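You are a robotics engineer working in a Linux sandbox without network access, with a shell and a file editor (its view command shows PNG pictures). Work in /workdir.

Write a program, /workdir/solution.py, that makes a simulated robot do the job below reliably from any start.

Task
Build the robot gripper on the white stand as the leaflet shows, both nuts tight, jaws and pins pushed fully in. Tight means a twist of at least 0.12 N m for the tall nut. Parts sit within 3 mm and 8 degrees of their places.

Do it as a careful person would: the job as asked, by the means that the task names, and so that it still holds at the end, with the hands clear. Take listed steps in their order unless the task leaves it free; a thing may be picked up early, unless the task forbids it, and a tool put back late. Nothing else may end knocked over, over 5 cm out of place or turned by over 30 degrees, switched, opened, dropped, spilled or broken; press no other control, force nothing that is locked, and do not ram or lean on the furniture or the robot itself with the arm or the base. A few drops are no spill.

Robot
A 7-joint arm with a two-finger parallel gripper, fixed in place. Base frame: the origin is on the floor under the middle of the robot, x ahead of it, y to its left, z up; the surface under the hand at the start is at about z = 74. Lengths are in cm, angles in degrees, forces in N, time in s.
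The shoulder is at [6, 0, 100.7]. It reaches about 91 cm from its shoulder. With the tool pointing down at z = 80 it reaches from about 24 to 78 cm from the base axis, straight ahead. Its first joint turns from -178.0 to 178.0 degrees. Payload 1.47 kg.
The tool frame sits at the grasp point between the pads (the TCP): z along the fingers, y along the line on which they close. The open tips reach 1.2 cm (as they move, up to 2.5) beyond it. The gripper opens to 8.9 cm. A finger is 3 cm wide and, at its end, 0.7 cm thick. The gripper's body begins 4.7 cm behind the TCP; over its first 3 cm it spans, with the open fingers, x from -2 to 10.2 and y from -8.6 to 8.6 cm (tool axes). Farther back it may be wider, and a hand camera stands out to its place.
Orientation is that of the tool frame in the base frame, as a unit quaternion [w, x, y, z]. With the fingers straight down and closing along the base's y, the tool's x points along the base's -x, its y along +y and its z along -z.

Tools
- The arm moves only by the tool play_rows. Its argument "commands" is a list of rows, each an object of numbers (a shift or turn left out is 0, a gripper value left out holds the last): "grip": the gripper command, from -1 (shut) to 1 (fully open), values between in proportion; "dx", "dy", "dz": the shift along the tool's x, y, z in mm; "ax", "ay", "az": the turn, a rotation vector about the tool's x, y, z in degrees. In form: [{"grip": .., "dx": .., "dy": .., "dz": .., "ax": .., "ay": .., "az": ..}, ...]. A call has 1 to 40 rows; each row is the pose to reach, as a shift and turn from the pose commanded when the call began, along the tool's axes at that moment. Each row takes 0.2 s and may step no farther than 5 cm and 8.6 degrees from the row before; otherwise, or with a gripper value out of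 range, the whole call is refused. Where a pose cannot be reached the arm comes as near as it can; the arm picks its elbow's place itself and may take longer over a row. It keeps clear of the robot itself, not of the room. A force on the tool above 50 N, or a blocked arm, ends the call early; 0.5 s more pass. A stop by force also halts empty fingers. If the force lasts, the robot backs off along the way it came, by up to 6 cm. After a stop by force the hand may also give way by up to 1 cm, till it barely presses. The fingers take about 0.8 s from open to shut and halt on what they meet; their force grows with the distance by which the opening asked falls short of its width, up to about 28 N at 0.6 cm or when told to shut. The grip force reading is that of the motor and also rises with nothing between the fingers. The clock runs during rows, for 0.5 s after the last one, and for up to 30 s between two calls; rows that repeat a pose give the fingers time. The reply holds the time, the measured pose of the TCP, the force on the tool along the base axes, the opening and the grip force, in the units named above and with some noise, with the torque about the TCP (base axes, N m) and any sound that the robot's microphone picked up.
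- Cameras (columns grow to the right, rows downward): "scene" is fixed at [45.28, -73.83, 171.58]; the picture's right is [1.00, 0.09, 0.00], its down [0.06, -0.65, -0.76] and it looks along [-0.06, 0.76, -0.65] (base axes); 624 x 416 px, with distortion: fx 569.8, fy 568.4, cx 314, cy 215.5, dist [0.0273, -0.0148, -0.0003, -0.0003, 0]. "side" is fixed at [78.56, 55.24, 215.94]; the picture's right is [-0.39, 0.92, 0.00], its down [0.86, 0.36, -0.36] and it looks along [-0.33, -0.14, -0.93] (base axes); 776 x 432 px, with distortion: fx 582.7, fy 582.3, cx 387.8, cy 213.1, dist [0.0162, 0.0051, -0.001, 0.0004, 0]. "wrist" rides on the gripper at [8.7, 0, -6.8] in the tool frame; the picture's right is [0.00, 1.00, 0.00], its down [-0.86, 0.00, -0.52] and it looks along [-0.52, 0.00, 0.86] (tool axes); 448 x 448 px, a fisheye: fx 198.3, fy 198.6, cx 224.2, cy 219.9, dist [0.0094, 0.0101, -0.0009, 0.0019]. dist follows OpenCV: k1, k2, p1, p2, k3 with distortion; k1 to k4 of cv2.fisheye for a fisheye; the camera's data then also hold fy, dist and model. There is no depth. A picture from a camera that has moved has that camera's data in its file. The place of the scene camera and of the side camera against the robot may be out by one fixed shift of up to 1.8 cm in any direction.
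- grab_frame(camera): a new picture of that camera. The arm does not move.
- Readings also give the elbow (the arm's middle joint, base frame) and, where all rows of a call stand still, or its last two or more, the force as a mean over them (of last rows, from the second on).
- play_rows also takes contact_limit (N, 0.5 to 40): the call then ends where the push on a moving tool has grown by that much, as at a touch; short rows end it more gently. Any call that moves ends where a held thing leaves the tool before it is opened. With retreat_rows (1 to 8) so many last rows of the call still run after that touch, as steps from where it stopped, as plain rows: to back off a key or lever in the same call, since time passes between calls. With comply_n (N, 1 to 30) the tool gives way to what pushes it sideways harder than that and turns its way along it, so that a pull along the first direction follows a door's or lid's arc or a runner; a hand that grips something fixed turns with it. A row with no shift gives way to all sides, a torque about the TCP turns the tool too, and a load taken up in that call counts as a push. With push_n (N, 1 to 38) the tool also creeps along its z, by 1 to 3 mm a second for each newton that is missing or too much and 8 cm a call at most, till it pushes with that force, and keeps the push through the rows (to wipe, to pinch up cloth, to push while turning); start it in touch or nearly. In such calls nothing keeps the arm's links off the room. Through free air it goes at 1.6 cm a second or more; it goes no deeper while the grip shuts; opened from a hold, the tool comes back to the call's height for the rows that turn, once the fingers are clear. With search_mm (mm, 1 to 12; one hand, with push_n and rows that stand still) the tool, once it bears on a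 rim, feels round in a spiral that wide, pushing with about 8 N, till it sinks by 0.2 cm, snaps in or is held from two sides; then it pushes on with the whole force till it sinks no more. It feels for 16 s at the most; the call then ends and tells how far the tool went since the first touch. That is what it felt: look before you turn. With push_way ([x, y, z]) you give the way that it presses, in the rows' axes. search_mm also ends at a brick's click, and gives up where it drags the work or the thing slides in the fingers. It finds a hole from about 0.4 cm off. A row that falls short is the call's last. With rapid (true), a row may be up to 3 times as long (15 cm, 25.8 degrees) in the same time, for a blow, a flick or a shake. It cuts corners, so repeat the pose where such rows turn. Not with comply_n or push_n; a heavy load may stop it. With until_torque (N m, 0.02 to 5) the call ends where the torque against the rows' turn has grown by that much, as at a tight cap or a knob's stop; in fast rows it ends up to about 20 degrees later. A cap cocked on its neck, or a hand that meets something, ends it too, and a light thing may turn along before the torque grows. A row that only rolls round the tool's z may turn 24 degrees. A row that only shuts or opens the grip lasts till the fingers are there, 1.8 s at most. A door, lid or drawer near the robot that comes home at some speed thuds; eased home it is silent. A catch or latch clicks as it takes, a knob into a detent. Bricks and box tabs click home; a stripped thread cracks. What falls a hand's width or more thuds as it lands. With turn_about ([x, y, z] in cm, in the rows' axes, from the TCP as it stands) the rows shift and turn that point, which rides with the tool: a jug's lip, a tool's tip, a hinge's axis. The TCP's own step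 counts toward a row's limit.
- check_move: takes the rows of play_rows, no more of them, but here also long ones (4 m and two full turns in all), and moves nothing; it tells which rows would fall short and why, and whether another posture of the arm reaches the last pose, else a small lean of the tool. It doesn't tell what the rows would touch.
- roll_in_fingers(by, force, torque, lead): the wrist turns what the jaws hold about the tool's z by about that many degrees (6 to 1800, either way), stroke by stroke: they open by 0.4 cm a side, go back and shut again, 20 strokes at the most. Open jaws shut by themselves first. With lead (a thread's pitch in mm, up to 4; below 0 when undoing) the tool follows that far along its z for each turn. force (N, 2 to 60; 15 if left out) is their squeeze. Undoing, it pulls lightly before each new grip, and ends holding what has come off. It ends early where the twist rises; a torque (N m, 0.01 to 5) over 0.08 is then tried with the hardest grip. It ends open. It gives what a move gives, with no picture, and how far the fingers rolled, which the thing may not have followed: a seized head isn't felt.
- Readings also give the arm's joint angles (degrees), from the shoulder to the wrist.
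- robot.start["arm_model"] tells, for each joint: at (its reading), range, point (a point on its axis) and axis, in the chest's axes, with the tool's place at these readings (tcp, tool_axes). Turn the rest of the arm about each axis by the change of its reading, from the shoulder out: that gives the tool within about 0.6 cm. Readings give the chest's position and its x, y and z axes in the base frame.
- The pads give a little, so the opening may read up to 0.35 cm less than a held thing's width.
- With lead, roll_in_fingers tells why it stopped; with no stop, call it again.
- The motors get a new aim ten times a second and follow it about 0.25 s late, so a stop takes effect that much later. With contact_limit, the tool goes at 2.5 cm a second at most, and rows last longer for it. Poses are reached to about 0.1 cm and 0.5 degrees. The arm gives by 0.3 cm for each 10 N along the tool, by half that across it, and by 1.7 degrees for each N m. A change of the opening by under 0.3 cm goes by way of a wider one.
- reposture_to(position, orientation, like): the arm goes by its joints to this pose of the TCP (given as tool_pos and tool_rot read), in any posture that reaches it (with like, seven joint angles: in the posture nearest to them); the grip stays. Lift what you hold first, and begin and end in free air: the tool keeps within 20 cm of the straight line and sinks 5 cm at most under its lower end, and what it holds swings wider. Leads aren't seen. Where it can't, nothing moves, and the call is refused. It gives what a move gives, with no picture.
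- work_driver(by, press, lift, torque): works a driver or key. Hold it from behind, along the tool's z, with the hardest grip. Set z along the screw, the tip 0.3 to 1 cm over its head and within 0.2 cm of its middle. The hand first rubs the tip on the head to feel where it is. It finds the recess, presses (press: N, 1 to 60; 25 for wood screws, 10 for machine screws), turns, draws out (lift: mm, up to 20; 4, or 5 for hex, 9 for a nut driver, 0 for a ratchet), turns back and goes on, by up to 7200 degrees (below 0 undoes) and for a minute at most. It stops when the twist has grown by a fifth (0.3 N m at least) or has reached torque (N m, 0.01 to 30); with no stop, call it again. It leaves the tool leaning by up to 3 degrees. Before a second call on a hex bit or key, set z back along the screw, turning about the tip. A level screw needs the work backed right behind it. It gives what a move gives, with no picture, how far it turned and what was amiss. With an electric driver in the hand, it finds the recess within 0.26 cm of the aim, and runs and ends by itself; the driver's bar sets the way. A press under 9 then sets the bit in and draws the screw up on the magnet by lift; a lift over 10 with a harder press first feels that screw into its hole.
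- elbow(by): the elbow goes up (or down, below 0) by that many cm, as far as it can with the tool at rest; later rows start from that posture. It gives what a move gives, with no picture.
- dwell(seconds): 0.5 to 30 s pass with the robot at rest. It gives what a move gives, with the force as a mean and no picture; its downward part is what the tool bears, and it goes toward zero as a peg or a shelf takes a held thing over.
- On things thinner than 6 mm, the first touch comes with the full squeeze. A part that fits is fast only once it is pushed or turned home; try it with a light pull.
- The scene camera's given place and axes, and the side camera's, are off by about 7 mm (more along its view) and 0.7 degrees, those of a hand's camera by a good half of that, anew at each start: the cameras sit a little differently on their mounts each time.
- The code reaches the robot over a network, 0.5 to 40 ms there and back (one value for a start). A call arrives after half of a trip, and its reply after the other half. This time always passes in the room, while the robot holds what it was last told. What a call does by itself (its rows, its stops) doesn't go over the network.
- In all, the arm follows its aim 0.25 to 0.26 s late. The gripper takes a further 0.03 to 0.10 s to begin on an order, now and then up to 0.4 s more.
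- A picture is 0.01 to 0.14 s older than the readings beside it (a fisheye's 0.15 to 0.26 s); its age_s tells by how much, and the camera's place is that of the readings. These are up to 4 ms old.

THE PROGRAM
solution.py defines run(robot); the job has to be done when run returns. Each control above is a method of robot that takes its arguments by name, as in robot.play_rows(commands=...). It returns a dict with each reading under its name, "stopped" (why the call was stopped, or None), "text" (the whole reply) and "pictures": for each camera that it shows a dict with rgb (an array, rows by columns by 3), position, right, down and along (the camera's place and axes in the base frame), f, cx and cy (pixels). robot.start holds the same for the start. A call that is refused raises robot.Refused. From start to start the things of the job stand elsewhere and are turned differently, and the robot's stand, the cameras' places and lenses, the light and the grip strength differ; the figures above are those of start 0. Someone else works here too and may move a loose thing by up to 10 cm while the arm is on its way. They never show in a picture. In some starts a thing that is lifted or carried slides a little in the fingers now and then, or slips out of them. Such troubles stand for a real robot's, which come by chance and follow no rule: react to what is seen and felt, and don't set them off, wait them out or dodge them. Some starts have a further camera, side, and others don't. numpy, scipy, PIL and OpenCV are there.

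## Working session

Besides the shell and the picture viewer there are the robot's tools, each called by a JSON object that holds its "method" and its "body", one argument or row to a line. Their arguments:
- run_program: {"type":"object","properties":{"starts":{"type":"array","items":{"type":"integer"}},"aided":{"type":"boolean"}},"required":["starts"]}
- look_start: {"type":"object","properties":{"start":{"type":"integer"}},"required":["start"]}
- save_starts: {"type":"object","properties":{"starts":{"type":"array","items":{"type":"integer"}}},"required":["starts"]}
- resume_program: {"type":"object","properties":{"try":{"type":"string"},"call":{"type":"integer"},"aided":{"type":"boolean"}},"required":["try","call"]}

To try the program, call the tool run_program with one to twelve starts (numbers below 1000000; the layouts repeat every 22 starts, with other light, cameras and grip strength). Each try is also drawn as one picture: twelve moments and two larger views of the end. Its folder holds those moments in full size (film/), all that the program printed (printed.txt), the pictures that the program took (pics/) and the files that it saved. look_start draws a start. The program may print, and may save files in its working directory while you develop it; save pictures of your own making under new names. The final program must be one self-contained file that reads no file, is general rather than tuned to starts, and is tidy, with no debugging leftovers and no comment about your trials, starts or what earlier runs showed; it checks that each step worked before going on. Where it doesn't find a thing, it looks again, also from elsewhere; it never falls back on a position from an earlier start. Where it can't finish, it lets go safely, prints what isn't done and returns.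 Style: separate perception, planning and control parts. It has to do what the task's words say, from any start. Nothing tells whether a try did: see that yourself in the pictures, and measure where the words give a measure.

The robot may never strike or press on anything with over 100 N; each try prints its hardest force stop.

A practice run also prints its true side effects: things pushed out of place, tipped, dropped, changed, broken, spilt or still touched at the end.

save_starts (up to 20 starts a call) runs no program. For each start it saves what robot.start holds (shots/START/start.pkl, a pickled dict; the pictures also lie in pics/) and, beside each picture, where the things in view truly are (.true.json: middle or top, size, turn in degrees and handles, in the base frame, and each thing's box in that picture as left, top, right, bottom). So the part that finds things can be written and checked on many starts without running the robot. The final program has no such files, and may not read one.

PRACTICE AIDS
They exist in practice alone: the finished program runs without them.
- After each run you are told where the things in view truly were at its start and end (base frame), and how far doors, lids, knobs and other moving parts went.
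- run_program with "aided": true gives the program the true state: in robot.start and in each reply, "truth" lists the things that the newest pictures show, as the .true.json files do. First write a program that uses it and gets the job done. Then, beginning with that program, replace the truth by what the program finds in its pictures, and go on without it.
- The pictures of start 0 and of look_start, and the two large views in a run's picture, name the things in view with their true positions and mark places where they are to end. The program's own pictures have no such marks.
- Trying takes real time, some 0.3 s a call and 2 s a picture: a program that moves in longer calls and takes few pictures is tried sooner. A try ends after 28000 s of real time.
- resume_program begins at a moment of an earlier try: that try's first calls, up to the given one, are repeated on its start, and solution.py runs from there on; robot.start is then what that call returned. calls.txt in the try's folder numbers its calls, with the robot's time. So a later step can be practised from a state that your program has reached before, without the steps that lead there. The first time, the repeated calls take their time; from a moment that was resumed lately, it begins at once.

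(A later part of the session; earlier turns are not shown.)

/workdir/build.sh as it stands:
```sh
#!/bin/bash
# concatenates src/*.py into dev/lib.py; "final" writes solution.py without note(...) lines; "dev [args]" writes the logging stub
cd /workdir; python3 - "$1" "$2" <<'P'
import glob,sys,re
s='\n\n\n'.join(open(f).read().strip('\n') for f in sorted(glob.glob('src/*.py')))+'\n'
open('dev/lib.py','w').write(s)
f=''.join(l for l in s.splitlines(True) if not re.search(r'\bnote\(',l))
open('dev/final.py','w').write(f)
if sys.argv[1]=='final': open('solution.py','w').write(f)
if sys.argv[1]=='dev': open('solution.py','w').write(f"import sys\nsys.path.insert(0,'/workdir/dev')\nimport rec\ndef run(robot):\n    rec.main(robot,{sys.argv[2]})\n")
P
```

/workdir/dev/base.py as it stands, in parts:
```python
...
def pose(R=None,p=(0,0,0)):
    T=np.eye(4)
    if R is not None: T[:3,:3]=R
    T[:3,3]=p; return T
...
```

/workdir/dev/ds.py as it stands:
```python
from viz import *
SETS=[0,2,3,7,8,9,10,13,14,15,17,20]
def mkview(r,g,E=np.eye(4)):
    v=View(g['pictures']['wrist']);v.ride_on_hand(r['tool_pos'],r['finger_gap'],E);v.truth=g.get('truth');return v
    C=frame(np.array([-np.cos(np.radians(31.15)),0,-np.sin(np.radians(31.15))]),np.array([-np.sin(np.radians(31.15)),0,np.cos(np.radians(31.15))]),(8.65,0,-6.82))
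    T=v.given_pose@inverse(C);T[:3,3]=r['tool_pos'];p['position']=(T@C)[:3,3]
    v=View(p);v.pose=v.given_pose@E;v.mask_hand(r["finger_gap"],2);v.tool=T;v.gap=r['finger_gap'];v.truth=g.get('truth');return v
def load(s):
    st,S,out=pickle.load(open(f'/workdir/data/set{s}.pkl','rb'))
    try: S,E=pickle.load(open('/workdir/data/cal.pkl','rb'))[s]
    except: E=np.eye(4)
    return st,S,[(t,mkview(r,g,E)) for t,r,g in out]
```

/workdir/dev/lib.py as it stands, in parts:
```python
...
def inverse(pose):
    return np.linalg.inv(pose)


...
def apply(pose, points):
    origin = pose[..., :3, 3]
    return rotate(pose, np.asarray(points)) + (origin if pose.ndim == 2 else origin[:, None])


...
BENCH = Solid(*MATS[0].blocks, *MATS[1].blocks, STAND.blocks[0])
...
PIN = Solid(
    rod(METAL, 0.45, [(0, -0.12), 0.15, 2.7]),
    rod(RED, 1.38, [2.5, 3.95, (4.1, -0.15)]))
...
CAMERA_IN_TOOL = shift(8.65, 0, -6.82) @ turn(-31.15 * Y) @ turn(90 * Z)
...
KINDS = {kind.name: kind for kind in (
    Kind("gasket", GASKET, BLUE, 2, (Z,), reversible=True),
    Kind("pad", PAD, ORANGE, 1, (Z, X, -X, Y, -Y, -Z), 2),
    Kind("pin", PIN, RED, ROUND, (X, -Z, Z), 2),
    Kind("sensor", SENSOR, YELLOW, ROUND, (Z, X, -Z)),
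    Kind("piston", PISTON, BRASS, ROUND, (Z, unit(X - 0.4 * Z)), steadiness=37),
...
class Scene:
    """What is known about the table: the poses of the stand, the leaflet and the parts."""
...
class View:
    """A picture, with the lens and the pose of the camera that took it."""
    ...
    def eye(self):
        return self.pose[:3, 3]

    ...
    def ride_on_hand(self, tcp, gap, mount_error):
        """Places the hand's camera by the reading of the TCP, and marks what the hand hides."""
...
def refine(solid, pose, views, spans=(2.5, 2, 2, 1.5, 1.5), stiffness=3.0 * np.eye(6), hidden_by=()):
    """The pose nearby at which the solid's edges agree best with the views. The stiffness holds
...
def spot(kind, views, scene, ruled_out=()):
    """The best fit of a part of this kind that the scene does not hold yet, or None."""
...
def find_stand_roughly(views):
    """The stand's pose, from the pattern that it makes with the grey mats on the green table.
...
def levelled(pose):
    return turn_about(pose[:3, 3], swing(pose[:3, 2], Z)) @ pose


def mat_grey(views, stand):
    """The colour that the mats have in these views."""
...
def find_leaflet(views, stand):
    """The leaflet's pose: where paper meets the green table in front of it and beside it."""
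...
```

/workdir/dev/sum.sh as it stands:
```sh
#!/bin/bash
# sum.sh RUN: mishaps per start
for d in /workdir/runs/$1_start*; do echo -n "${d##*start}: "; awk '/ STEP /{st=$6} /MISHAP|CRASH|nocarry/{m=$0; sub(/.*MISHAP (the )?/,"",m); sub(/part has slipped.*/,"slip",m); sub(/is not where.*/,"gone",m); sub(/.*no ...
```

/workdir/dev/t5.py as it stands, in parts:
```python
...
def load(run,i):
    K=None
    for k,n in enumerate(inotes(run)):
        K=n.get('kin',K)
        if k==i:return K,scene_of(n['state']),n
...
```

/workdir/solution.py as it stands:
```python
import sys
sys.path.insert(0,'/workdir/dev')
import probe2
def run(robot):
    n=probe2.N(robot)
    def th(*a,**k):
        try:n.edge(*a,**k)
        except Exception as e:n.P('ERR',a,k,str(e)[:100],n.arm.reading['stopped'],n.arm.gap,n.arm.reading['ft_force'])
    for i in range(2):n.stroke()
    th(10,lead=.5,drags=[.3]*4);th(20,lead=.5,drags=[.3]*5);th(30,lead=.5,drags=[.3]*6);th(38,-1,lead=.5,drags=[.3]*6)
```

```bash
cd /workdir/dev && cat > t9.py <<'P'
from rec import *
import glob,json,sys
def views(run):
    fs=sorted(glob.glob(f'/workdir/runs/{run}/pics/*_wrist.png'),key=lambda f:int(f.split('/')[-1].split('_')[0]))
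    def mk(f):
        j=json.load(open(f[:-3]+'json'));j['rgb']=cv2.imread(f)[...,::-1];v=View(j)
        v.ride_on_hand((v.given_pose@inverse(CAMERA_IN_TOOL))[:3,3],8.9,np.eye(4));return v
    return fs,mk
if __name__=='__main__':
  for run,p in(('022_start2005',(53.1,19,76.8)),('022_start2012',(53.5,14,76.8))):
    fs,mk=views(run);n=10
    wide=[mk(f) for f in fs[1:1+n]];print([v.eye.round()[2] for v in wide])
    bench=refine(BENCH,find_stand_roughly(wide)[0],wide,(8,6,5,4,3,3));sc=Scene(levelled(bench));g=mat_grey(wide,bench)
    for v in wide:v.grey=g
    sc.leaflet=find_leaflet(wide,sc.stand)
    for k in (1,2,3):
        V=[mk(f) for f in fs[-k*n-1:-(k-1)*n-1]]
        for v in V:v.grey=g
        f=spot(KINDS['pin'],V,sc);print(run,f and (apply(f.pose,PIN.middle)-p,f.pose[:3,2],f.quality))
P
python3 t9.py; cat t1.py | head -40; grep -n "def survey_poses" -A14 ../src/30_kinematics.py
```

```text
[np.float64(104.0), np.float64(104.0), np.float64(104.0), np.float64(104.0), np.float64(104.0), np.float64(104.0), np.float64(104.0), np.float64(104.0), np.float64(104.0), np.float64(104.0)]
022_start2005 (array([ 0.1 , -0.17,  0.25]), array([ 0., -0.,  1.]), np.float64(0.4810848713062344))
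022_start2005 (array([ 0.12, -0.24,  0.25]), array([ 0., -0.,  1.]), np.float64(0.49339070906755617))
022_start2005 (array([-0.06, -0.37,  0.67]), array([ 0.  , -0.02,  1.  ]), np.float64(0.5849228645520296))
[np.float64(104.0), np.float64(104.0), np.float64(104.0), np.float64(104.0), np.float64(104.0), np.float64(104.0), np.float64(104.0), np.float64(104.0), np.float64(104.0), np.float64(104.0)]
022_start2012 (array([-0.25,  0.39, -0.72]), array([ 0., -0.,  1.]), np.float64(0.33896660155345093))
022_start2012 (array([ 0.14, -0.59, -0.72]), array([ 0., -0.,  1.]), np.float64(0.5146630648224612))
022_start2012 (array([ 0.14, -0.61, -0.72]), array([ 0., -0.,  1.]), np.float64(0.4919574496051897))
from ds import *
import resource
NAME={'adapter plate':'adapter','flat gasket':'gasket','gripper housing':'housing','return spring':'spring','gripper piston':'piston','piston sensor':'sensor','jaw guide':'guide','base jaw':'jaw','gripper finger':'finger','locking pin':'pin','finger pad':'pad','tall nut':'nut'}
if __name__=='__main__':
  for s in map(int,sys.argv[1:]):
    st,S,vs=load(s);t0=time.time()
    sv=[v for t,v in vs if t=='survey'];cv=[v for t,v in vs if t=='stand'];del vs
    sc=Scene(levelled(S));g=mat_grey(sv,S)
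    for v in sv+cv:v.grey=g
    sc.leaflet=find_leaflet(sv,sc.stand);L=inverse(S)@sc.leaflet
    txt=[]
    for p in sc.parts:
        t=time.time();f=spot(p.kind,sv+cv[::2],sc)
        if f is None:txt.append(f'{p.kind.name} MISSING');continue
        p.pose=f.pose
        d=min(np.linalg.norm(p.middle-t['centre']) for t in st['truth'] if NAME[t['name']]==p.kind.name)
        if f.quality<.62 or (d>.3 and not(p.kind.name=='nut' and d>3)):txt.append(f'{p.kind.name} d{d:.1f} e{f.edges:.2f} c{f.colour:.2f} {time.time()-t:.0f}s')
    print(s,g,L[:2,3],rotation_vector(L)[2].round(),f'{time.time()-t0:.0f}s',resource.getrusage(0).ru_maxrss//1000,' | '.join(txt),flush=True)
    pickle.dump((sc.stand,sc.leaflet,g,[p.pose for p in sc.parts]),open(f'../data/scene{s}.pkl','wb'))
213:def survey_poses(kinematics, stand):
214-    """Poses in two rows high over the table, from which the hand's camera sees all of it."""
215-    columns = np.linspace(-38, 38, 5)
216-    poses = [stand @ shift(x, y, 20) @ turn(yaw * Z) @ DOWN
217-             for xs, y, yaw in ((columns, -5, 90), (columns[::-1], 6, -90)) for x in xs]
218-    for pose in poses:
219-        out = (pose[:3, 3] - kinematics.shoulder) * (1, 1, 0)
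220-        pose = shift(unit(out) * np.clip(np.linalg.norm(out), 30, 66) - out) @ pose
221-        choices = pose @ turn(np.array([0, 25, -25])[:, None] * Z)
222-        yield choices[(kinematics.postures(choices)[1] + (0, 0.2, 0.2)).argmin()]
223-
224-
225-def viewpoints(kinematics, obstacles, target, slant=30, count=3, distance=16.5):
226-    """Poses of the tool from which its camera looks at a point from several sides, as nearly
227-    as may be at this distance and at this angle from the vertical. The sides differ each time."""
```

```bash
cd /workdir/dev && (OPENBLAS_NUM_THREADS=1 python3 t1.py 0 2 3 7 8 9 > /tmp/a.txt 2>&1 & OPENBLAS_NUM_THREADS=1 python3 t1.py 10 13 14 15 17 20 > /tmp/b.txt 2>&1; wait); cat /tmp/a.txt /tmp/b.txt | cut -c1-260; cd ..; ./build.sh dev "cap=3500"
```

```text
0 [ 4.9  -2.31  0.86] [-8.42 22.1 ] -8.0 18s 267 housing d0.1 e0.63 c0.46 1s | finger d0.1 e0.60 c0.67 1s | spring d0.2 e0.52 c0.55 2s | jaw d0.1 e0.60 c0.35 3s | jaw d0.0 e0.53 c0.53 2s
2 [ 5.1  -2.24  0.89] [-9.89 17.15] -3.0 22s 283 sensor d0.1 e0.63 c0.54 1s | nut d0.1 e0.61 c0.60 1s | guide d0.2 e0.64 c0.52 1s | finger d0.3 e0.45 c0.67 5s | spring d0.2 e0.58 c0.69 1s | jaw d0.1 e0.55 c0.40 2s | jaw d0.1 e0.55 c0.28 5s
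3 [ 4.98 -2.24  0.88] [-2.25 21.92] -7.0 15s 289 spring d0.2 e0.62 c0.51 3s | jaw d0.1 e0.63 c0.37 2s | jaw d0.1 e0.60 c0.40 1s
7 [ 4.96 -2.27  0.87] [-6.89 19.24] 3.0 22s 289 pin d0.1 e0.62 c0.45 1s | sensor d0.1 e0.55 c0.75 1s | finger d0.1 e0.60 c0.65 1s | finger d0.1 e0.58 c0.68 1s | spring d0.1 e0.61 c0.32 4s | jaw d0.1 e0.60 c0.34 4s | jaw d0.1 e0.58 c0.27 4s
8 [ 5.1  -2.35  0.88] [ 5.96 18.9 ] -7.0 20s 289 spring d0.1 e0.56 c0.54 4s | jaw d0.1 e0.60 c0.42 3s | jaw d0.1 e0.58 c0.29 5s
9 [ 5.07 -2.34  0.88] [ 8.38 20.74] 16.0 14s 291 finger d0.0 e0.66 c0.48 1s | jaw d0.1 e0.62 c0.36 1s
10 [ 5.02 -2.38  0.87] [ 0.94 19.23] 6.0 17s 268 jaw d0.0 e0.67 c0.42 1s | jaw d0.1 e0.59 c0.36 2s
13 [ 5.21 -2.4   0.87] [-7.81 20.74] -2.0 24s 278 pin d0.1 e0.63 c0.43 1s | piston d0.1 e0.65 c0.52 1s | housing d0.1 e0.66 c0.32 7s | finger d0.1 e0.61 c0.56 1s | spring d0.1 e0.57 c0.70 1s | jaw d0.1 e0.57 c0.52 4s | jaw d0.1 e0.52 c0.48 4s
14 [ 5.02 -2.33  0.85] [-5.71 21.75] 15.0 23s 286 pin d0.1 e0.61 c0.61 1s | finger d0.0 e0.61 c0.56 1s | spring d0.1 e0.56 c0.32 4s | jaw d0.1 e0.59 c0.55 4s | jaw d0.1 e0.58 c0.24 5s
15 [ 4.94 -2.25  0.86] [ 2.95 22.8 ] -0.0 28s 286 pin d0.2 e0.56 c0.37 1s | sensor d0.1 e0.62 c0.61 1s | piston d0.1 e0.65 c0.54 1s | housing d0.1 e0.53 c0.35 7s | guide d0.2 e0.57 c0.63 1s | finger d0.1 e0.52 c0.72 1s | finger d0.1 e0.56 c0.61 6s | spring d0.
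17 [ 4.96 -2.24  0.86] [-3.1  22.37] -6.0 14s 286 pin d0.0 e0.64 c0.48 1s | pin d0.2 e0.54 c0.49 1s | housing d0.1 e0.63 c0.53 1s | finger d0.0 e0.56 c0.65 1s | spring d0.1 e0.56 c0.64 1s | jaw d0.1 e0.59 c0.59 1s | jaw d0.0 e0.48 c0.36 2s
20 [ 4.87 -2.22  0.84] [ 1.71 22.22] 15.0 19s 293 housing d0.0 e0.70 c0.42 1s | spring d0.1 e0.60 c0.40 3s | jaw d0.1 e0.59 c0.45 3s | jaw d0.1 e0.54 c0.49 2s
```

{"method": "run_program", "body": {
  "starts": [2005,2012,2008,2003,2004,23,29,34,2013,2015,2017],
  "aided": true
}}

```text
start 2005: the program ran to its end; ended at 1794 s after 984 calls; force stops 0; side effects: none; picture: runs/028_start2005/film.png
truly, at the start (base frame, cm): adapter plate middle [50.9, 38.7, 74.5], turned 144.0 degrees; flat gasket middle [29.6, 51.1, 75.6], turned -45.0 degrees; gripper housing middle [11.1, 48.3, 76.6], turned 105.0 degrees; return spring middle [47.2, 27.6, 75.5], turned -75.0 degrees; gripper piston middle [30.2, 74.9, 75.7], turned 69.0 degrees; piston sensor middle [30.2, 61.1, 76.2], turned 5.0 degrees; jaw guide middle [32.4, 24.3, 75.0], turned -16.0 degrees; base jaw middle [24.0, 44.2, 76.8], turned 85.0 degrees; gripper finger middle [63.0, -11.5, 77.1], turned 53.0 degrees; locking pin middle [73.8, 3.5, 74.7], turned -86.0 degrees; finger pad middle [52.8, 8.3, 75.8], turned 166.0 degrees; base jaw middle [69.4, 24.7, 76.0], turned -157.0 degrees; gripper finger middle [39.6, 17.2, 77.1], turned 35.0 degrees; locking pin middle [63.7, 17.5, 75.5], turned -43.0 degrees; finger pad middle [49.1, 2.8, 75.5], turned 84.0 degrees; tall nut middle [53.0, 22.8, 76.1], turned -131.0 degrees
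truly, at the end (base frame, cm): adapter plate middle [41.8, 31.8, 77.5], turned 135.0 degrees; flat gasket middle [41.7, 31.8, 78.2], turned 135.0 degrees; gripper housing middle [42.5, 31.0, 80.1], turned -45.0 degrees; return spring middle [41.8, 31.7, 79.7], turned -10.0 degrees; gripper piston middle [41.7, 31.8, 82.3], turned -74.0 degrees; piston sensor middle [42.4, 27.3, 80.9], turned 78.0 degrees; jaw guide middle [41.7, 31.8, 82.9], turned -45.0 degrees; base jaw middle [43.3, 30.2, 84.6], turned -45.0 degrees; gripper finger middle [40.1, 33.5, 88.0], turned 135.0 degrees; locking pin middle [39.6, 33.1, 85.7], turned -47.0 degrees; finger pad middle [42.9, 30.6, 90.4], turned -45.0 degrees; base jaw middle [40.1, 33.5, 84.6], turned 135.0 degrees; gripper finger middle [43.4, 30.2, 88.0], turned -45.0 degrees; locking pin middle [42.9, 29.8, 85.7], turned 140.0 degrees; finger pad middle [40.5, 33.1, 90.4], turned 135.0 degrees; tall nut middle [39.6, 29.7, 83.9], turned -131.0 degrees

start 2012: the program ran to its end; ended at 1722 s after 945 calls; force stops 0; side effects: none; picture: runs/028_start2012/film.png
truly, at the start (base frame, cm): adapter plate middle [48.4, 13.5, 75.3], turned -90.0 degrees; flat gasket middle [49.2, 20.9, 75.8], turned -90.0 degrees; gripper housing middle [37.0, 31.6, 76.6], turned 12.0 degrees; return spring middle [40.9, 7.6, 75.3], turned 5.0 degrees; gripper piston middle [56.8, 31.0, 76.5], turned 18.0 degrees; piston sensor middle [29.5, -4.2, 76.2], turned 132.0 degrees; jaw guide middle [37.6, -6.5, 75.5], turned 141.0 degrees; base jaw middle [34.8, 3.4, 76.0], turned 149.0 degrees; gripper finger middle [27.7, -38.1, 75.1], turned -135.0 degrees; locking pin middle [46.6, 5.4, 74.7], turned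 -60.0 degrees; finger pad middle [30.6, -24.1, 75.0], turned 63.0 degrees; base jaw middle [47.1, -50.5, 76.0], turned -52.0 degrees; gripper finger middle [50.2, -26.5, 77.9], turned 50.0 degrees; locking pin middle [60.3, -8.0, 74.7], turned -148.0 degrees; finger pad middle [40.7, -30.6, 75.8], turned 110.0 degrees; tall nut middle [45.3, -25.3, 76.1], turned -146.0 degrees
truly, at the end (base frame, cm): adapter plate middle [47.1, -2.0, 77.5], turned -90.0 degrees; flat gasket middle [47.1, -2.1, 78.2], turned 90.0 degrees; gripper housing middle [47.1, -3.1, 80.1], turned -90.0 degrees; return spring middle [47.2, -2.0, 79.7], turned 101.0 degrees; gripper piston middle [47.1, -2.0, 82.3], turned -12.0 degrees; piston sensor middle [44.4, -5.7, 80.9], turned 50.0 degrees; jaw guide middle [47.1, -2.0, 82.9], turned -90.0 degrees; base jaw middle [47.1, -4.3, 84.6], turned -90.0 degrees; gripper finger middle [47.1, 0.4, 88.0], turned 89.0 degrees; locking pin middle [46.5, 0.4, 85.7], turned 73.0 degrees; finger pad middle [47.1, -3.7, 90.4], turned -90.0 degrees; base jaw middle [47.1, 0.4, 84.6], turned 90.0 degrees; gripper finger middle [47.1, -4.3, 88.0], turned -90.0 degrees; locking pin middle [46.5, -4.3, 85.7], turned -89.0 degrees; finger pad middle [47.1, -0.2, 90.4], turned 89.0 degrees; tall nut middle [50.0, -2.0, 83.9], turned -131.0 degrees

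start 2008: the program ran to its end; ended at 2005 s after 1163 calls; force stops 0; side effects: none; picture: runs/028_start2008/film.png
truly, at the start (base frame, cm): adapter plate middle [57.9, -3.0, 75.3], turned -39.0 degrees; flat gasket middle [61.0, 7.5, 75.8], turned -90.0 degrees; gripper housing middle [57.2, 16.0, 76.6], turned -119.0 degrees; return spring middle [43.0, 15.4, 74.8], turned 165.0 degrees; gripper piston middle [71.8, 15.9, 75.7], turned 121.0 degrees; piston sensor middle [42.7, -21.7, 76.2], turned 11.0 degrees; jaw guide middle [61.0, -35.5, 75.8], turned -90.0 degrees; base jaw middle [66.6, -17.1, 76.0], turned 127.0 degrees; gripper finger middle [48.1, -34.4, 77.9], turned -15.0 degrees; locking pin middle [41.4, -30.7, 74.7], turned -177.0 degrees; finger pad middle [40.1, -48.1, 75.0], turned 172.0 degrees; base jaw middle [41.3, -63.2, 76.0], turned 8.0 degrees; gripper finger middle [58.6, -47.5, 77.9], turned -151.0 degrees; locking pin middle [46.3, -59.9, 74.7], turned 2.0 degrees; finger pad middle [54.3, -41.4, 75.8], turned 7.0 degrees; tall nut middle [53.7, -12.8, 76.3], turned -7.0 degrees
truly, at the end (base frame, cm): adapter plate middle [57.0, -17.0, 77.5], turned -90.0 degrees; flat gasket middle [57.0, -17.0, 78.2], turned -90.0 degrees; gripper housing middle [57.0, -18.1, 80.1], turned -90.0 degrees; return spring middle [57.0, -17.1, 79.7], turned 121.0 degrees; gripper piston middle [57.0, -17.0, 82.3], turned 101.0 degrees; piston sensor middle [54.3, -20.6, 80.9], turned -46.0 degrees; jaw guide middle [57.1, -17.0, 82.9], turned -90.0 degrees; base jaw middle [57.1, -19.3, 84.6], turned 89.0 degrees; gripper finger middle [57.1, -19.3, 88.0], turned -91.0 degrees; locking pin middle [56.5, -19.3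, 85.7], turned -95.0 degrees; finger pad middle [57.1, -15.3, 90.4], turned 89.0 degrees; base jaw middle [57.1, -14.6, 84.6], turned 90.0 degrees; gripper finger middle [57.2, -14.6, 88.0], turned 90.0 degrees; locking pin middle [56.5, -14.7, 85.7], turned -95.0 degrees; finger pad middle [57.1, -18.7, 90.4], turned -91.0 degrees; tall nut middle [54.0, -17.0, 83.9], turned 4.0 degrees

start 2003: the program ran to its end; ended at 1650 s after 928 calls; force stops 0; side effects: none; picture: runs/028_start2003/film.png
truly, at the start (base frame, cm): adapter plate middle [50.0, 12.9, 75.5], turned -122.0 degrees; flat gasket middle [49.4, 27.6, 75.8], turned -95.0 degrees; gripper housing middle [33.5, 28.3, 76.0], turned 21.0 degrees; return spring middle [37.4, 14.0, 75.4], turned 61.0 degrees; gripper piston middle [30.9, 8.7, 75.7], turned -50.0 degrees; piston sensor middle [66.9, 35.9, 76.2], turned -94.0 degrees; jaw guide middle [43.1, -45.9, 75.0], turned -105.0 degrees; base jaw middle [59.4, -7.7, 76.0], turned 72.0 degrees; gripper finger middle [65.2, -31.9, 77.1], turned 1.0 degrees; locking pin middle [37.9, -20.7, 75.5], turned -150.0 degrees; finger pad middle [33.3, 3.4, 75.0], turned -76.0 degrees; base jaw middle [48.4, -28.2, 76.8], turned 73.0 degrees; gripper finger middle [53.2, -20.1, 77.9], turned 23.0 degrees; locking pin middle [61.9, 3.2, 74.7], turned 171.0 degrees; finger pad middle [61.7, -21.8, 75.0], turned 141.0 degrees; tall nut middle [55.0, 3.6, 75.3], turned -34.0 degrees
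truly, at the end (base frame, cm): adapter plate middle [47.0, 2.9, 77.5], turned -90.0 degrees; flat gasket middle [47.0, 2.9, 78.2], turned -90.0 degrees; gripper housing middle [47.1, 1.9, 80.1], turned -90.0 degrees; return spring middle [47.1, 2.9, 79.7], turned 46.0 degrees; gripper piston middle [47.0, 3.0, 82.2], turned -71.0 degrees; piston sensor middle [44.4, -0.7, 80.9], turned 141.0 degrees; jaw guide middle [47.0, 2.9, 82.9], turned 90.0 degrees; base jaw middle [47.1, 0.7, 84.6], turned 90.0 degrees; gripper finger middle [47.1, 5.3, 88.0], turned 91.0 degrees; locking pin middle [46.4, 5.3, 85.7], turned -89.0 degrees; finger pad middle [47.1, 1.3, 90.4], turned -90.0 degrees; base jaw middle [47.1, 5.3, 84.6], turned -89.0 degrees; gripper finger middle [47.1, 0.7, 88.0], turned -90.0 degrees; locking pin middle [46.4, 0.7, 85.7], turned -93.0 degrees; finger pad middle [47.1, 4.7, 90.4], turned 90.0 degrees; tall nut middle [44.0, 3.0, 83.9], turned -121.0 degrees

start 2004: the program ran to its end; ended at 1824 s after 1056 calls; force stops 0; side effects: none; picture: runs/028_start2004/film.png
truly, at the start (base frame, cm): adapter plate middle [11.5, 44.5, 75.1], turned -50.0 degrees; flat gasket middle [21.9, 56.8, 75.6], turned -38.0 degrees; gripper housing middle [8.1, 54.0, 76.6], turned 52.0 degrees; return spring middle [4.4, 65.9, 74.8], turned -156.0 degrees; gripper piston middle [42.1, 47.3, 75.7], turned 161.0 degrees; piston sensor middle [17.6, 36.1, 76.2], turned 79.0 degrees; jaw guide middle [54.5, 21.0, 75.8], turned -36.0 degrees; base jaw middle [32.0, 22.7, 76.0], turned 159.0 degrees; gripper finger middle [33.1, 20.7, 76.7], turned 135.0 degrees; locking pin middle [58.3, -0.8, 75.0], turned 17.0 degrees; finger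 pad middle [66.4, 3.2, 75.0], turned 25.0 degrees; base jaw middle [61.8, 34.7, 76.0], turned -141.0 degrees; gripper finger middle [30.6, 28.2, 77.1], turned 22.0 degrees; locking pin middle [75.5, 17.2, 74.7], turned -50.0 degrees; finger pad middle [48.8, 10.1, 75.8], turned -159.0 degrees; tall nut middle [40.1, 6.5, 75.3], turned -11.0 degrees
truly, at the end (base frame, cm): adapter plate middle [38.1, 35.4, 77.5], turned -45.0 degrees; flat gasket middle [38.1, 35.4, 78.2], turned -45.0 degrees; gripper housing middle [38.9, 34.6, 80.1], turned -46.0 degrees; return spring middle [38.1, 35.5, 79.7], turned 164.0 degrees; gripper piston middle [38.1, 35.4, 82.2], turned 101.0 degrees; piston sensor middle [38.8, 30.9, 80.9], turned -38.0 degrees; jaw guide middle [38.2, 35.3, 82.9], turned 135.0 degrees; base jaw middle [39.8, 33.8, 84.6], turned 135.0 degrees; gripper finger middle [36.5, 37.1, 88.0], turned 135.0 degrees; locking pin middle [36.1, 36.6, 85.7], turned -47.0 degrees; finger pad middle [36.9, 36.7, 90.4], turned 135.0 degrees; base jaw middle [36.5, 37.0, 84.6], turned 135.0 degrees; gripper finger middle [39.8, 33.8, 88.0], turned -45.0 degrees; locking pin middle [39.4, 33.3, 85.7], turned -43.0 degrees; finger pad middle [39.4, 34.2, 90.4], turned -45.0 degrees; tall nut middle [40.3, 37.5, 83.9], turned -3.0 degrees

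start 23: the program ran to its end; ended at 1861 s after 1065 calls; force stops 0; side effects: none; picture: runs/028_start23/film.png
truly, at the start (base frame, cm): adapter plate middle [50.0, 12.9, 75.5], turned -122.0 degrees; flat gasket middle [49.4, 27.6, 75.8], turned -95.0 degrees; gripper housing middle [33.5, 28.3, 76.0], turned 21.0 degrees; return spring middle [37.4, 14.0, 75.4], turned 61.0 degrees; gripper piston middle [30.9, 8.7, 75.7], turned -50.0 degrees; piston sensor middle [66.9, 35.9, 76.2], turned -94.0 degrees; jaw guide middle [43.1, -45.9, 75.0], turned -105.0 degrees; base jaw middle [59.4, -7.7, 76.0], turned 72.0 degrees; gripper finger middle [65.2, -31.9, 77.1], turned 1.0 degrees; locking pin middle [37.9, -20.7, 75.5], turned -150.0 degrees; finger pad middle [33.3, 3.4, 75.0], turned -76.0 degrees; base jaw middle [48.4, -28.2, 76.8], turned 73.0 degrees; gripper finger middle [53.2, -20.1, 77.9], turned 23.0 degrees; locking pin middle [61.9, 3.2, 74.7], turned 171.0 degrees; finger pad middle [61.7, -21.8, 75.0], turned 141.0 degrees; tall nut middle [55.0, 3.6, 75.3], turned -34.0 degrees
truly, at the end (base frame, cm): adapter plate middle [47.0, 2.9, 77.5], turned -90.0 degrees; flat gasket middle [47.0, 2.9, 78.2], turned -90.0 degrees; gripper housing middle [47.1, 1.9, 80.1], turned -90.0 degrees; return spring middle [47.1, 2.8, 79.7], turned 15.0 degrees; gripper piston middle [47.1, 3.0, 82.2], turned -78.0 degrees; piston sensor middle [44.4, -0.6, 80.9], turned 139.0 degrees; jaw guide middle [47.0, 2.9, 82.9], turned 90.0 degrees; base jaw middle [47.1, 0.7, 84.6], turned 90.0 degrees; gripper finger middle [47.1, 5.3, 88.0], turned 90.0 degrees; locking pin middle [46.5, 5.3, 85.7], turned -89.0 degrees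; finger pad middle [47.1, 1.2, 90.4], turned -90.0 degrees; base jaw middle [47.1, 5.3, 84.6], turned -90.0 degrees; gripper finger middle [47.1, 0.7, 88.0], turned -90.0 degrees; locking pin middle [46.5, 0.7, 85.7], turned -90.0 degrees; finger pad middle [47.1, 4.8, 90.4], turned 91.0 degrees; tall nut middle [44.0, 3.0, 83.9], turned -63.0 degrees

start 29: the program ran to its end; ended at 1907 s after 1104 calls; force stops 0; side effects: none; picture: runs/028_start29/film.png
truly, at the start (base frame, cm): adapter plate middle [30.0, 55.9, 75.3], turned -142.0 degrees; flat gasket middle [23.7, 62.6, 75.8], turned -45.0 degrees; gripper housing middle [20.8, 71.3, 76.6], turned 49.0 degrees; return spring middle [12.9, 64.5, 75.6], turned 102.0 degrees; gripper piston middle [7.6, 52.3, 75.7], turned -73.0 degrees; piston sensor middle [43.6, 48.3, 74.7], turned -71.0 degrees; jaw guide middle [48.8, 44.8, 75.6], turned 43.0 degrees; base jaw middle [48.7, 29.2, 76.8], turned 180.0 degrees; gripper finger middle [25.5, 32.4, 77.1], turned -86.0 degrees; locking pin middle [35.9, 33.5, 74.7], turned 52.0 degrees; finger pad middle [70.1, 43.2, 75.0], turned 159.0 degrees; base jaw middle [60.9, 20.5, 76.8], turned -173.0 degrees; gripper finger middle [61.5, 1.9, 77.1], turned 124.0 degrees; locking pin middle [67.7, 29.7, 76.0], turned 175.0 degrees; finger pad middle [73.2, 8.7, 75.0], turned -41.0 degrees; tall nut middle [64.6, 5.5, 75.3], turned -176.0 degrees
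truly, at the end (base frame, cm): adapter plate middle [38.2, 42.4, 77.5], turned 135.0 degrees; flat gasket middle [38.2, 42.4, 78.2], turned -45.0 degrees; gripper housing middle [39.0, 41.7, 80.1], turned -45.0 degrees; return spring middle [38.3, 42.5, 79.7], turned 75.0 degrees; gripper piston middle [38.2, 42.5, 82.3], turned -124.0 degrees; piston sensor middle [38.9, 38.0, 80.9], turned 27.0 degrees; jaw guide middle [38.2, 42.5, 82.9], turned -45.0 degrees; base jaw middle [39.8, 40.9, 84.6], turned -46.0 degrees; gripper finger middle [39.9, 40.9, 88.0], turned -46.0 degrees; locking pin middle [39.4, 40.5, 85.7], turned 135.0 degrees; finger pad middle [39.4, 41.3, 90.4], turned -46.0 degrees; base jaw middle [36.6, 44.2, 84.6], turned -44.0 degrees; gripper finger middle [36.6, 44.2, 88.0], turned 136.0 degrees; locking pin middle [36.1, 43.7, 85.7], turned 134.0 degrees; finger pad middle [37.0, 43.8, 90.4], turned 136.0 degrees; tall nut middle [40.3, 44.6, 83.9], turned -151.0 degrees

start 34: the program ran to its end; ended at 1726 s after 965 calls; force stops 0; side effects: none; picture: runs/028_start34/film.png
truly, at the start (base frame, cm): adapter plate middle [36.6, 49.7, 75.3], turned -57.0 degrees; flat gasket middle [26.4, 53.3, 75.6], turned -67.0 degrees; gripper housing middle [24.7, 71.4, 76.5], turned -131.0 degrees; return spring middle [36.0, 22.8, 74.8], turned -20.0 degrees; gripper piston middle [50.9, 45.8, 75.7], turned -14.0 degrees; piston sensor middle [32.1, 32.3, 76.2], turned 28.0 degrees; jaw guide middle [62.4, 30.2, 75.8], turned 95.0 degrees; base jaw middle [24.6, 33.0, 76.0], turned -176.0 degrees; gripper finger middle [83.1, 12.9, 75.1], turned -30.0 degrees; locking pin middle [65.6, 15.4, 75.5], turned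 71.0 degrees; finger pad middle [48.1, 22.8, 75.8], turned 34.0 degrees; base jaw middle [55.8, 13.1, 76.8], turned 79.0 degrees; gripper finger middle [62.6, 9.9, 77.9], turned 104.0 degrees; locking pin middle [75.8, 16.1, 75.5], turned -67.0 degrees; finger pad middle [57.8, 19.8, 75.8], turned 164.0 degrees; tall nut middle [50.3, 4.8, 75.3], turned -164.0 degrees
truly, at the end (base frame, cm): adapter plate middle [45.3, 35.4, 77.5], turned -45.0 degrees; flat gasket middle [45.2, 35.4, 78.2], turned -45.0 degrees; gripper housing middle [46.0, 34.6, 80.1], turned -46.0 degrees; return spring middle [45.2, 35.3, 79.7], turned 0.0 degrees; gripper piston middle [45.2, 35.4, 82.2], turned -12.0 degrees; piston sensor middle [45.9, 30.9, 80.9], turned -70.0 degrees; jaw guide middle [45.3, 35.3, 82.9], turned -45.0 degrees; base jaw middle [46.9, 33.7, 84.6], turned 134.0 degrees; gripper finger middle [43.6, 37.1, 88.0], turned 135.0 degrees; locking pin middle [46.4, 33.3, 85.7], turned -45.0 degrees; finger pad middle [46.5, 34.2, 90.4], turned -46.0 degrees; base jaw middle [43.6, 37.0, 84.6], turned 135.0 degrees; gripper finger middle [46.9, 33.7, 88.0], turned -46.0 degrees; locking pin middle [43.2, 36.6, 85.7], turned -47.0 degrees; finger pad middle [44.0, 36.7, 90.4], turned 135.0 degrees; tall nut middle [43.1, 33.2, 83.9], turned -152.0 degrees

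start 2013: the program ran to its end; ended at 1829 s after 1046 calls; force stops 0; side effects: none; picture: runs/028_start2013/film.png
truly, at the start (base frame, cm): adapter plate middle [62.1, 23.2, 74.5], turned -53.0 degrees; flat gasket middle [50.1, 8.3, 75.4], turned -106.0 degrees; gripper housing middle [46.3, 22.0, 76.6], turned 89.0 degrees; return spring middle [33.1, -4.6, 74.8], turned -146.0 degrees; gripper piston middle [57.1, -16.8, 75.7], turned -107.0 degrees; piston sensor middle [60.8, 7.6, 74.8], turned 86.0 degrees; jaw guide middle [59.1, -58.2, 75.0], turned -98.0 degrees; base jaw middle [61.3, -10.0, 76.0], turned -145.0 degrees; gripper finger middle [62.8, -37.5, 77.1], turned 97.0 degrees; locking pin middle [41.2, 4.4, 75.5], turned -141.0 degrees; finger pad middle [44.9, -22.6, 75.8], turned 31.0 degrees; base jaw middle [51.5, -43.2, 76.8], turned 26.0 degrees; gripper finger middle [33.5, -54.7, 75.0], turned -1.0 degrees; locking pin middle [55.6, -6.5, 74.7], turned 57.0 degrees; finger pad middle [47.6, -53.9, 75.0], turned 169.0 degrees; tall nut middle [29.8, -16.4, 75.3], turned -178.0 degrees
truly, at the end (base frame, cm): adapter plate middle [47.0, -12.0, 77.5], turned -90.0 degrees; flat gasket middle [47.0, -12.0, 78.2], turned 90.0 degrees; gripper housing middle [47.0, -13.1, 80.1], turned -90.0 degrees; return spring middle [47.0, -12.0, 79.7], turned -146.0 degrees; gripper piston middle [47.0, -12.0, 82.2], turned -102.0 degrees; piston sensor middle [44.2, -15.5, 80.9], turned 153.0 degrees; jaw guide middle [47.0, -12.1, 82.9], turned -90.0 degrees; base jaw middle [47.0, -14.3, 84.6], turned 89.0 degrees; gripper finger middle [47.1, -14.3, 88.0], turned -91.0 degrees; locking pin middle [46.4,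 -9.7, 85.7], turned -90.0 degrees; finger pad middle [47.1, -13.7, 90.4], turned -91.0 degrees; base jaw middle [47.1, -9.7, 84.6], turned -90.0 degrees; gripper finger middle [47.1, -9.7, 88.0], turned 90.0 degrees; locking pin middle [46.4, -14.3, 85.7], turned -91.0 degrees; finger pad middle [47.1, -10.2, 90.4], turned 90.0 degrees; tall nut middle [44.0, -12.0, 83.9], turned 178.0 degrees

start 2015: the program ran to its end; ended at 1790 s after 1060 calls; force stops 0; side effects: none; picture: runs/028_start2015/film.png
truly, at the start (base frame, cm): adapter plate middle [13.7, 59.0, 74.5], turned 2.0 degrees; flat gasket middle [-15.8, 49.4, 75.8], turned 0.0 degrees; gripper housing middle [-24.9, 39.7, 76.6], turned 21.0 degrees; return spring middle [0.6, 35.4, 74.8], turned -96.0 degrees; gripper piston middle [-9.2, 52.5, 76.5], turned -63.0 degrees; piston sensor middle [-3.9, 46.5, 77.0], turned 74.0 degrees; jaw guide middle [36.1, 44.4, 75.8], turned 103.0 degrees; base jaw middle [15.0, 44.2, 76.0], turned 102.0 degrees; gripper finger middle [7.0, 60.5, 77.1], turned -50.0 degrees; locking pin middle [1.0, 52.0, 75.7], turned 2.0 degrees; finger pad middle [31.3, 57.1, 75.8], turned 86.0 degrees; base jaw middle [8.3, 37.5, 76.0], turned -69.0 degrees; gripper finger middle [45.5, 38.7, 77.9], turned -159.0 degrees; locking pin middle [51.5, 33.1, 74.7], turned -129.0 degrees; finger pad middle [39.9, 54.1, 75.8], turned 53.0 degrees; tall nut middle [28.1, 29.2, 75.3], turned -96.0 degrees
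truly, at the end (base frame, cm): adapter plate middle [7.0, 47.0, 77.5], turned 180.0 degrees; flat gasket middle [7.0, 47.0, 78.2], turned 0.0 degrees; gripper housing middle [8.1, 47.0, 80.1], turned 0.0 degrees; return spring middle [7.0, 47.1, 79.7], turned -109.0 degrees; gripper piston middle [7.0, 47.0, 82.2], turned -79.0 degrees; piston sensor middle [10.6, 44.4, 80.9], turned -32.0 degrees; jaw guide middle [7.0, 47.1, 82.9], turned 180.0 degrees; base jaw middle [4.7, 47.1, 84.6], turned -180.0 degrees; gripper finger middle [9.3, 47.1, 88.0], turned 0.0 degrees; locking pin middle [9.3, 46.5, 85.7], turned 5.0 degrees; finger pad middle [8.7, 47.1, 90.4], turned 0.0 degrees; base jaw middle [9.3, 47.1, 84.6], turned -180.0 degrees; gripper finger middle [4.6, 47.1, 88.0], turned -180.0 degrees; locking pin middle [4.6, 46.5, 85.7], turned 0.0 degrees; finger pad middle [5.2, 47.1, 90.4], turned -180.0 degrees; tall nut middle [7.0, 50.0, 83.9], turned -87.0 degrees

start 2017: the program ran to its end; ended at 1837 s after 1048 calls; force stops 0; side effects: none; picture: runs/028_start2017/film.png
truly, at the start (base frame, cm): adapter plate middle [45.3, 37.7, 75.2], turned -95.0 degrees; flat gasket middle [50.0, 54.5, 75.7], turned -88.0 degrees; gripper housing middle [49.9, 64.3, 76.6], turned -82.0 degrees; return spring middle [58.2, 34.9, 74.8], turned -61.0 degrees; gripper piston middle [32.0, 33.8, 75.7], turned -140.0 degrees; piston sensor middle [61.9, 45.3, 76.2], turned -94.0 degrees; jaw guide middle [54.1, 18.6, 75.9], turned -38.0 degrees; base jaw middle [32.1, 39.6, 76.0], turned -33.0 degrees; gripper finger middle [29.2, 10.1, 75.1], turned 141.0 degrees; locking pin middle [36.7, 24.6, 74.7], turned -173.0 degrees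; finger pad middle [59.7, 5.3, 75.0], turned 160.0 degrees; base jaw middle [36.7, -4.5, 76.8], turned 113.0 degrees; gripper finger middle [68.9, 0.2, 77.1], turned 9.0 degrees; locking pin middle [32.6, -13.4, 74.7], turned -142.0 degrees; finger pad middle [40.2, 21.1, 75.4], turned 104.0 degrees; tall nut middle [61.3, -3.1, 75.3], turned -96.0 degrees
truly, at the end (base frame, cm): adapter plate middle [47.1, 28.0, 77.5], turned -90.0 degrees; flat gasket middle [47.1, 27.9, 78.2], turned 90.0 degrees; gripper housing middle [47.0, 26.9, 80.1], turned -91.0 degrees; return spring middle [47.1, 28.1, 79.7], turned -62.0 degrees; gripper piston middle [47.1, 28.0, 82.2], turned -169.0 degrees; piston sensor middle [44.3, 24.5, 80.9], turned -65.0 degrees; jaw guide middle [47.1, 28.0, 82.9], turned 90.0 degrees; base jaw middle [47.1, 25.7, 84.6], turned 89.0 degrees; gripper finger middle [47.1, 25.7, 88.0], turned -91.0 degrees; locking pin middle [46.5, 25.7, 85.7], turned -90.0 degrees; finger pad middle [47.1, 29.8, 90.4], turned 90.0 degrees; base jaw middle [47.1, 30.3, 84.6], turned -90.0 degrees; gripper finger middle [47.1, 30.4, 88.0], turned 90.0 degrees; locking pin middle [46.5, 30.3, 85.7], turned -89.0 degrees; finger pad middle [47.1, 26.3, 90.4], turned -91.0 degrees; tall nut middle [44.0, 28.0, 83.9], turned -79.0 degrees
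```

```bash
cd /workdir/dev && ./sum.sh 028
```

```text
2003: [4 #60 nocarry] t1650 END []
2004: t1824 END []
2005: [5 #68 piston has been moved] [5 #71 piston gone] t1794 END []
2008: [8 #123 fingers met something on their way to the part] [8 #128 slip] [8 #134 nocarry] t2005 END []
2012: t1722 END []
2013: [2 #39 housing gone] [10 #152 slip] [11 #173 part has slid too far in the fingers] [11 #174 nocarry] t1830 END []
2015: [1 #36 gasket has been moved] [1 #39 gasket gone] [9 #145 fingers met something on their way to the part] [9 #150 fingers met something on their way to the part] [13 #199 fingers met something on their way to the part] t1790 END []
2017: [11 #166 nocarry] [16 #233 nocarry] t1836 END []
23: [0 #24 slip] [0 #30 slip] [4 #79 nocarry] [16 #252 slip] t1861 END []
29: [2 #45 slip] [4 #78 slip] [15 #232 slip] t1907 END []
34: t1726 END []
```

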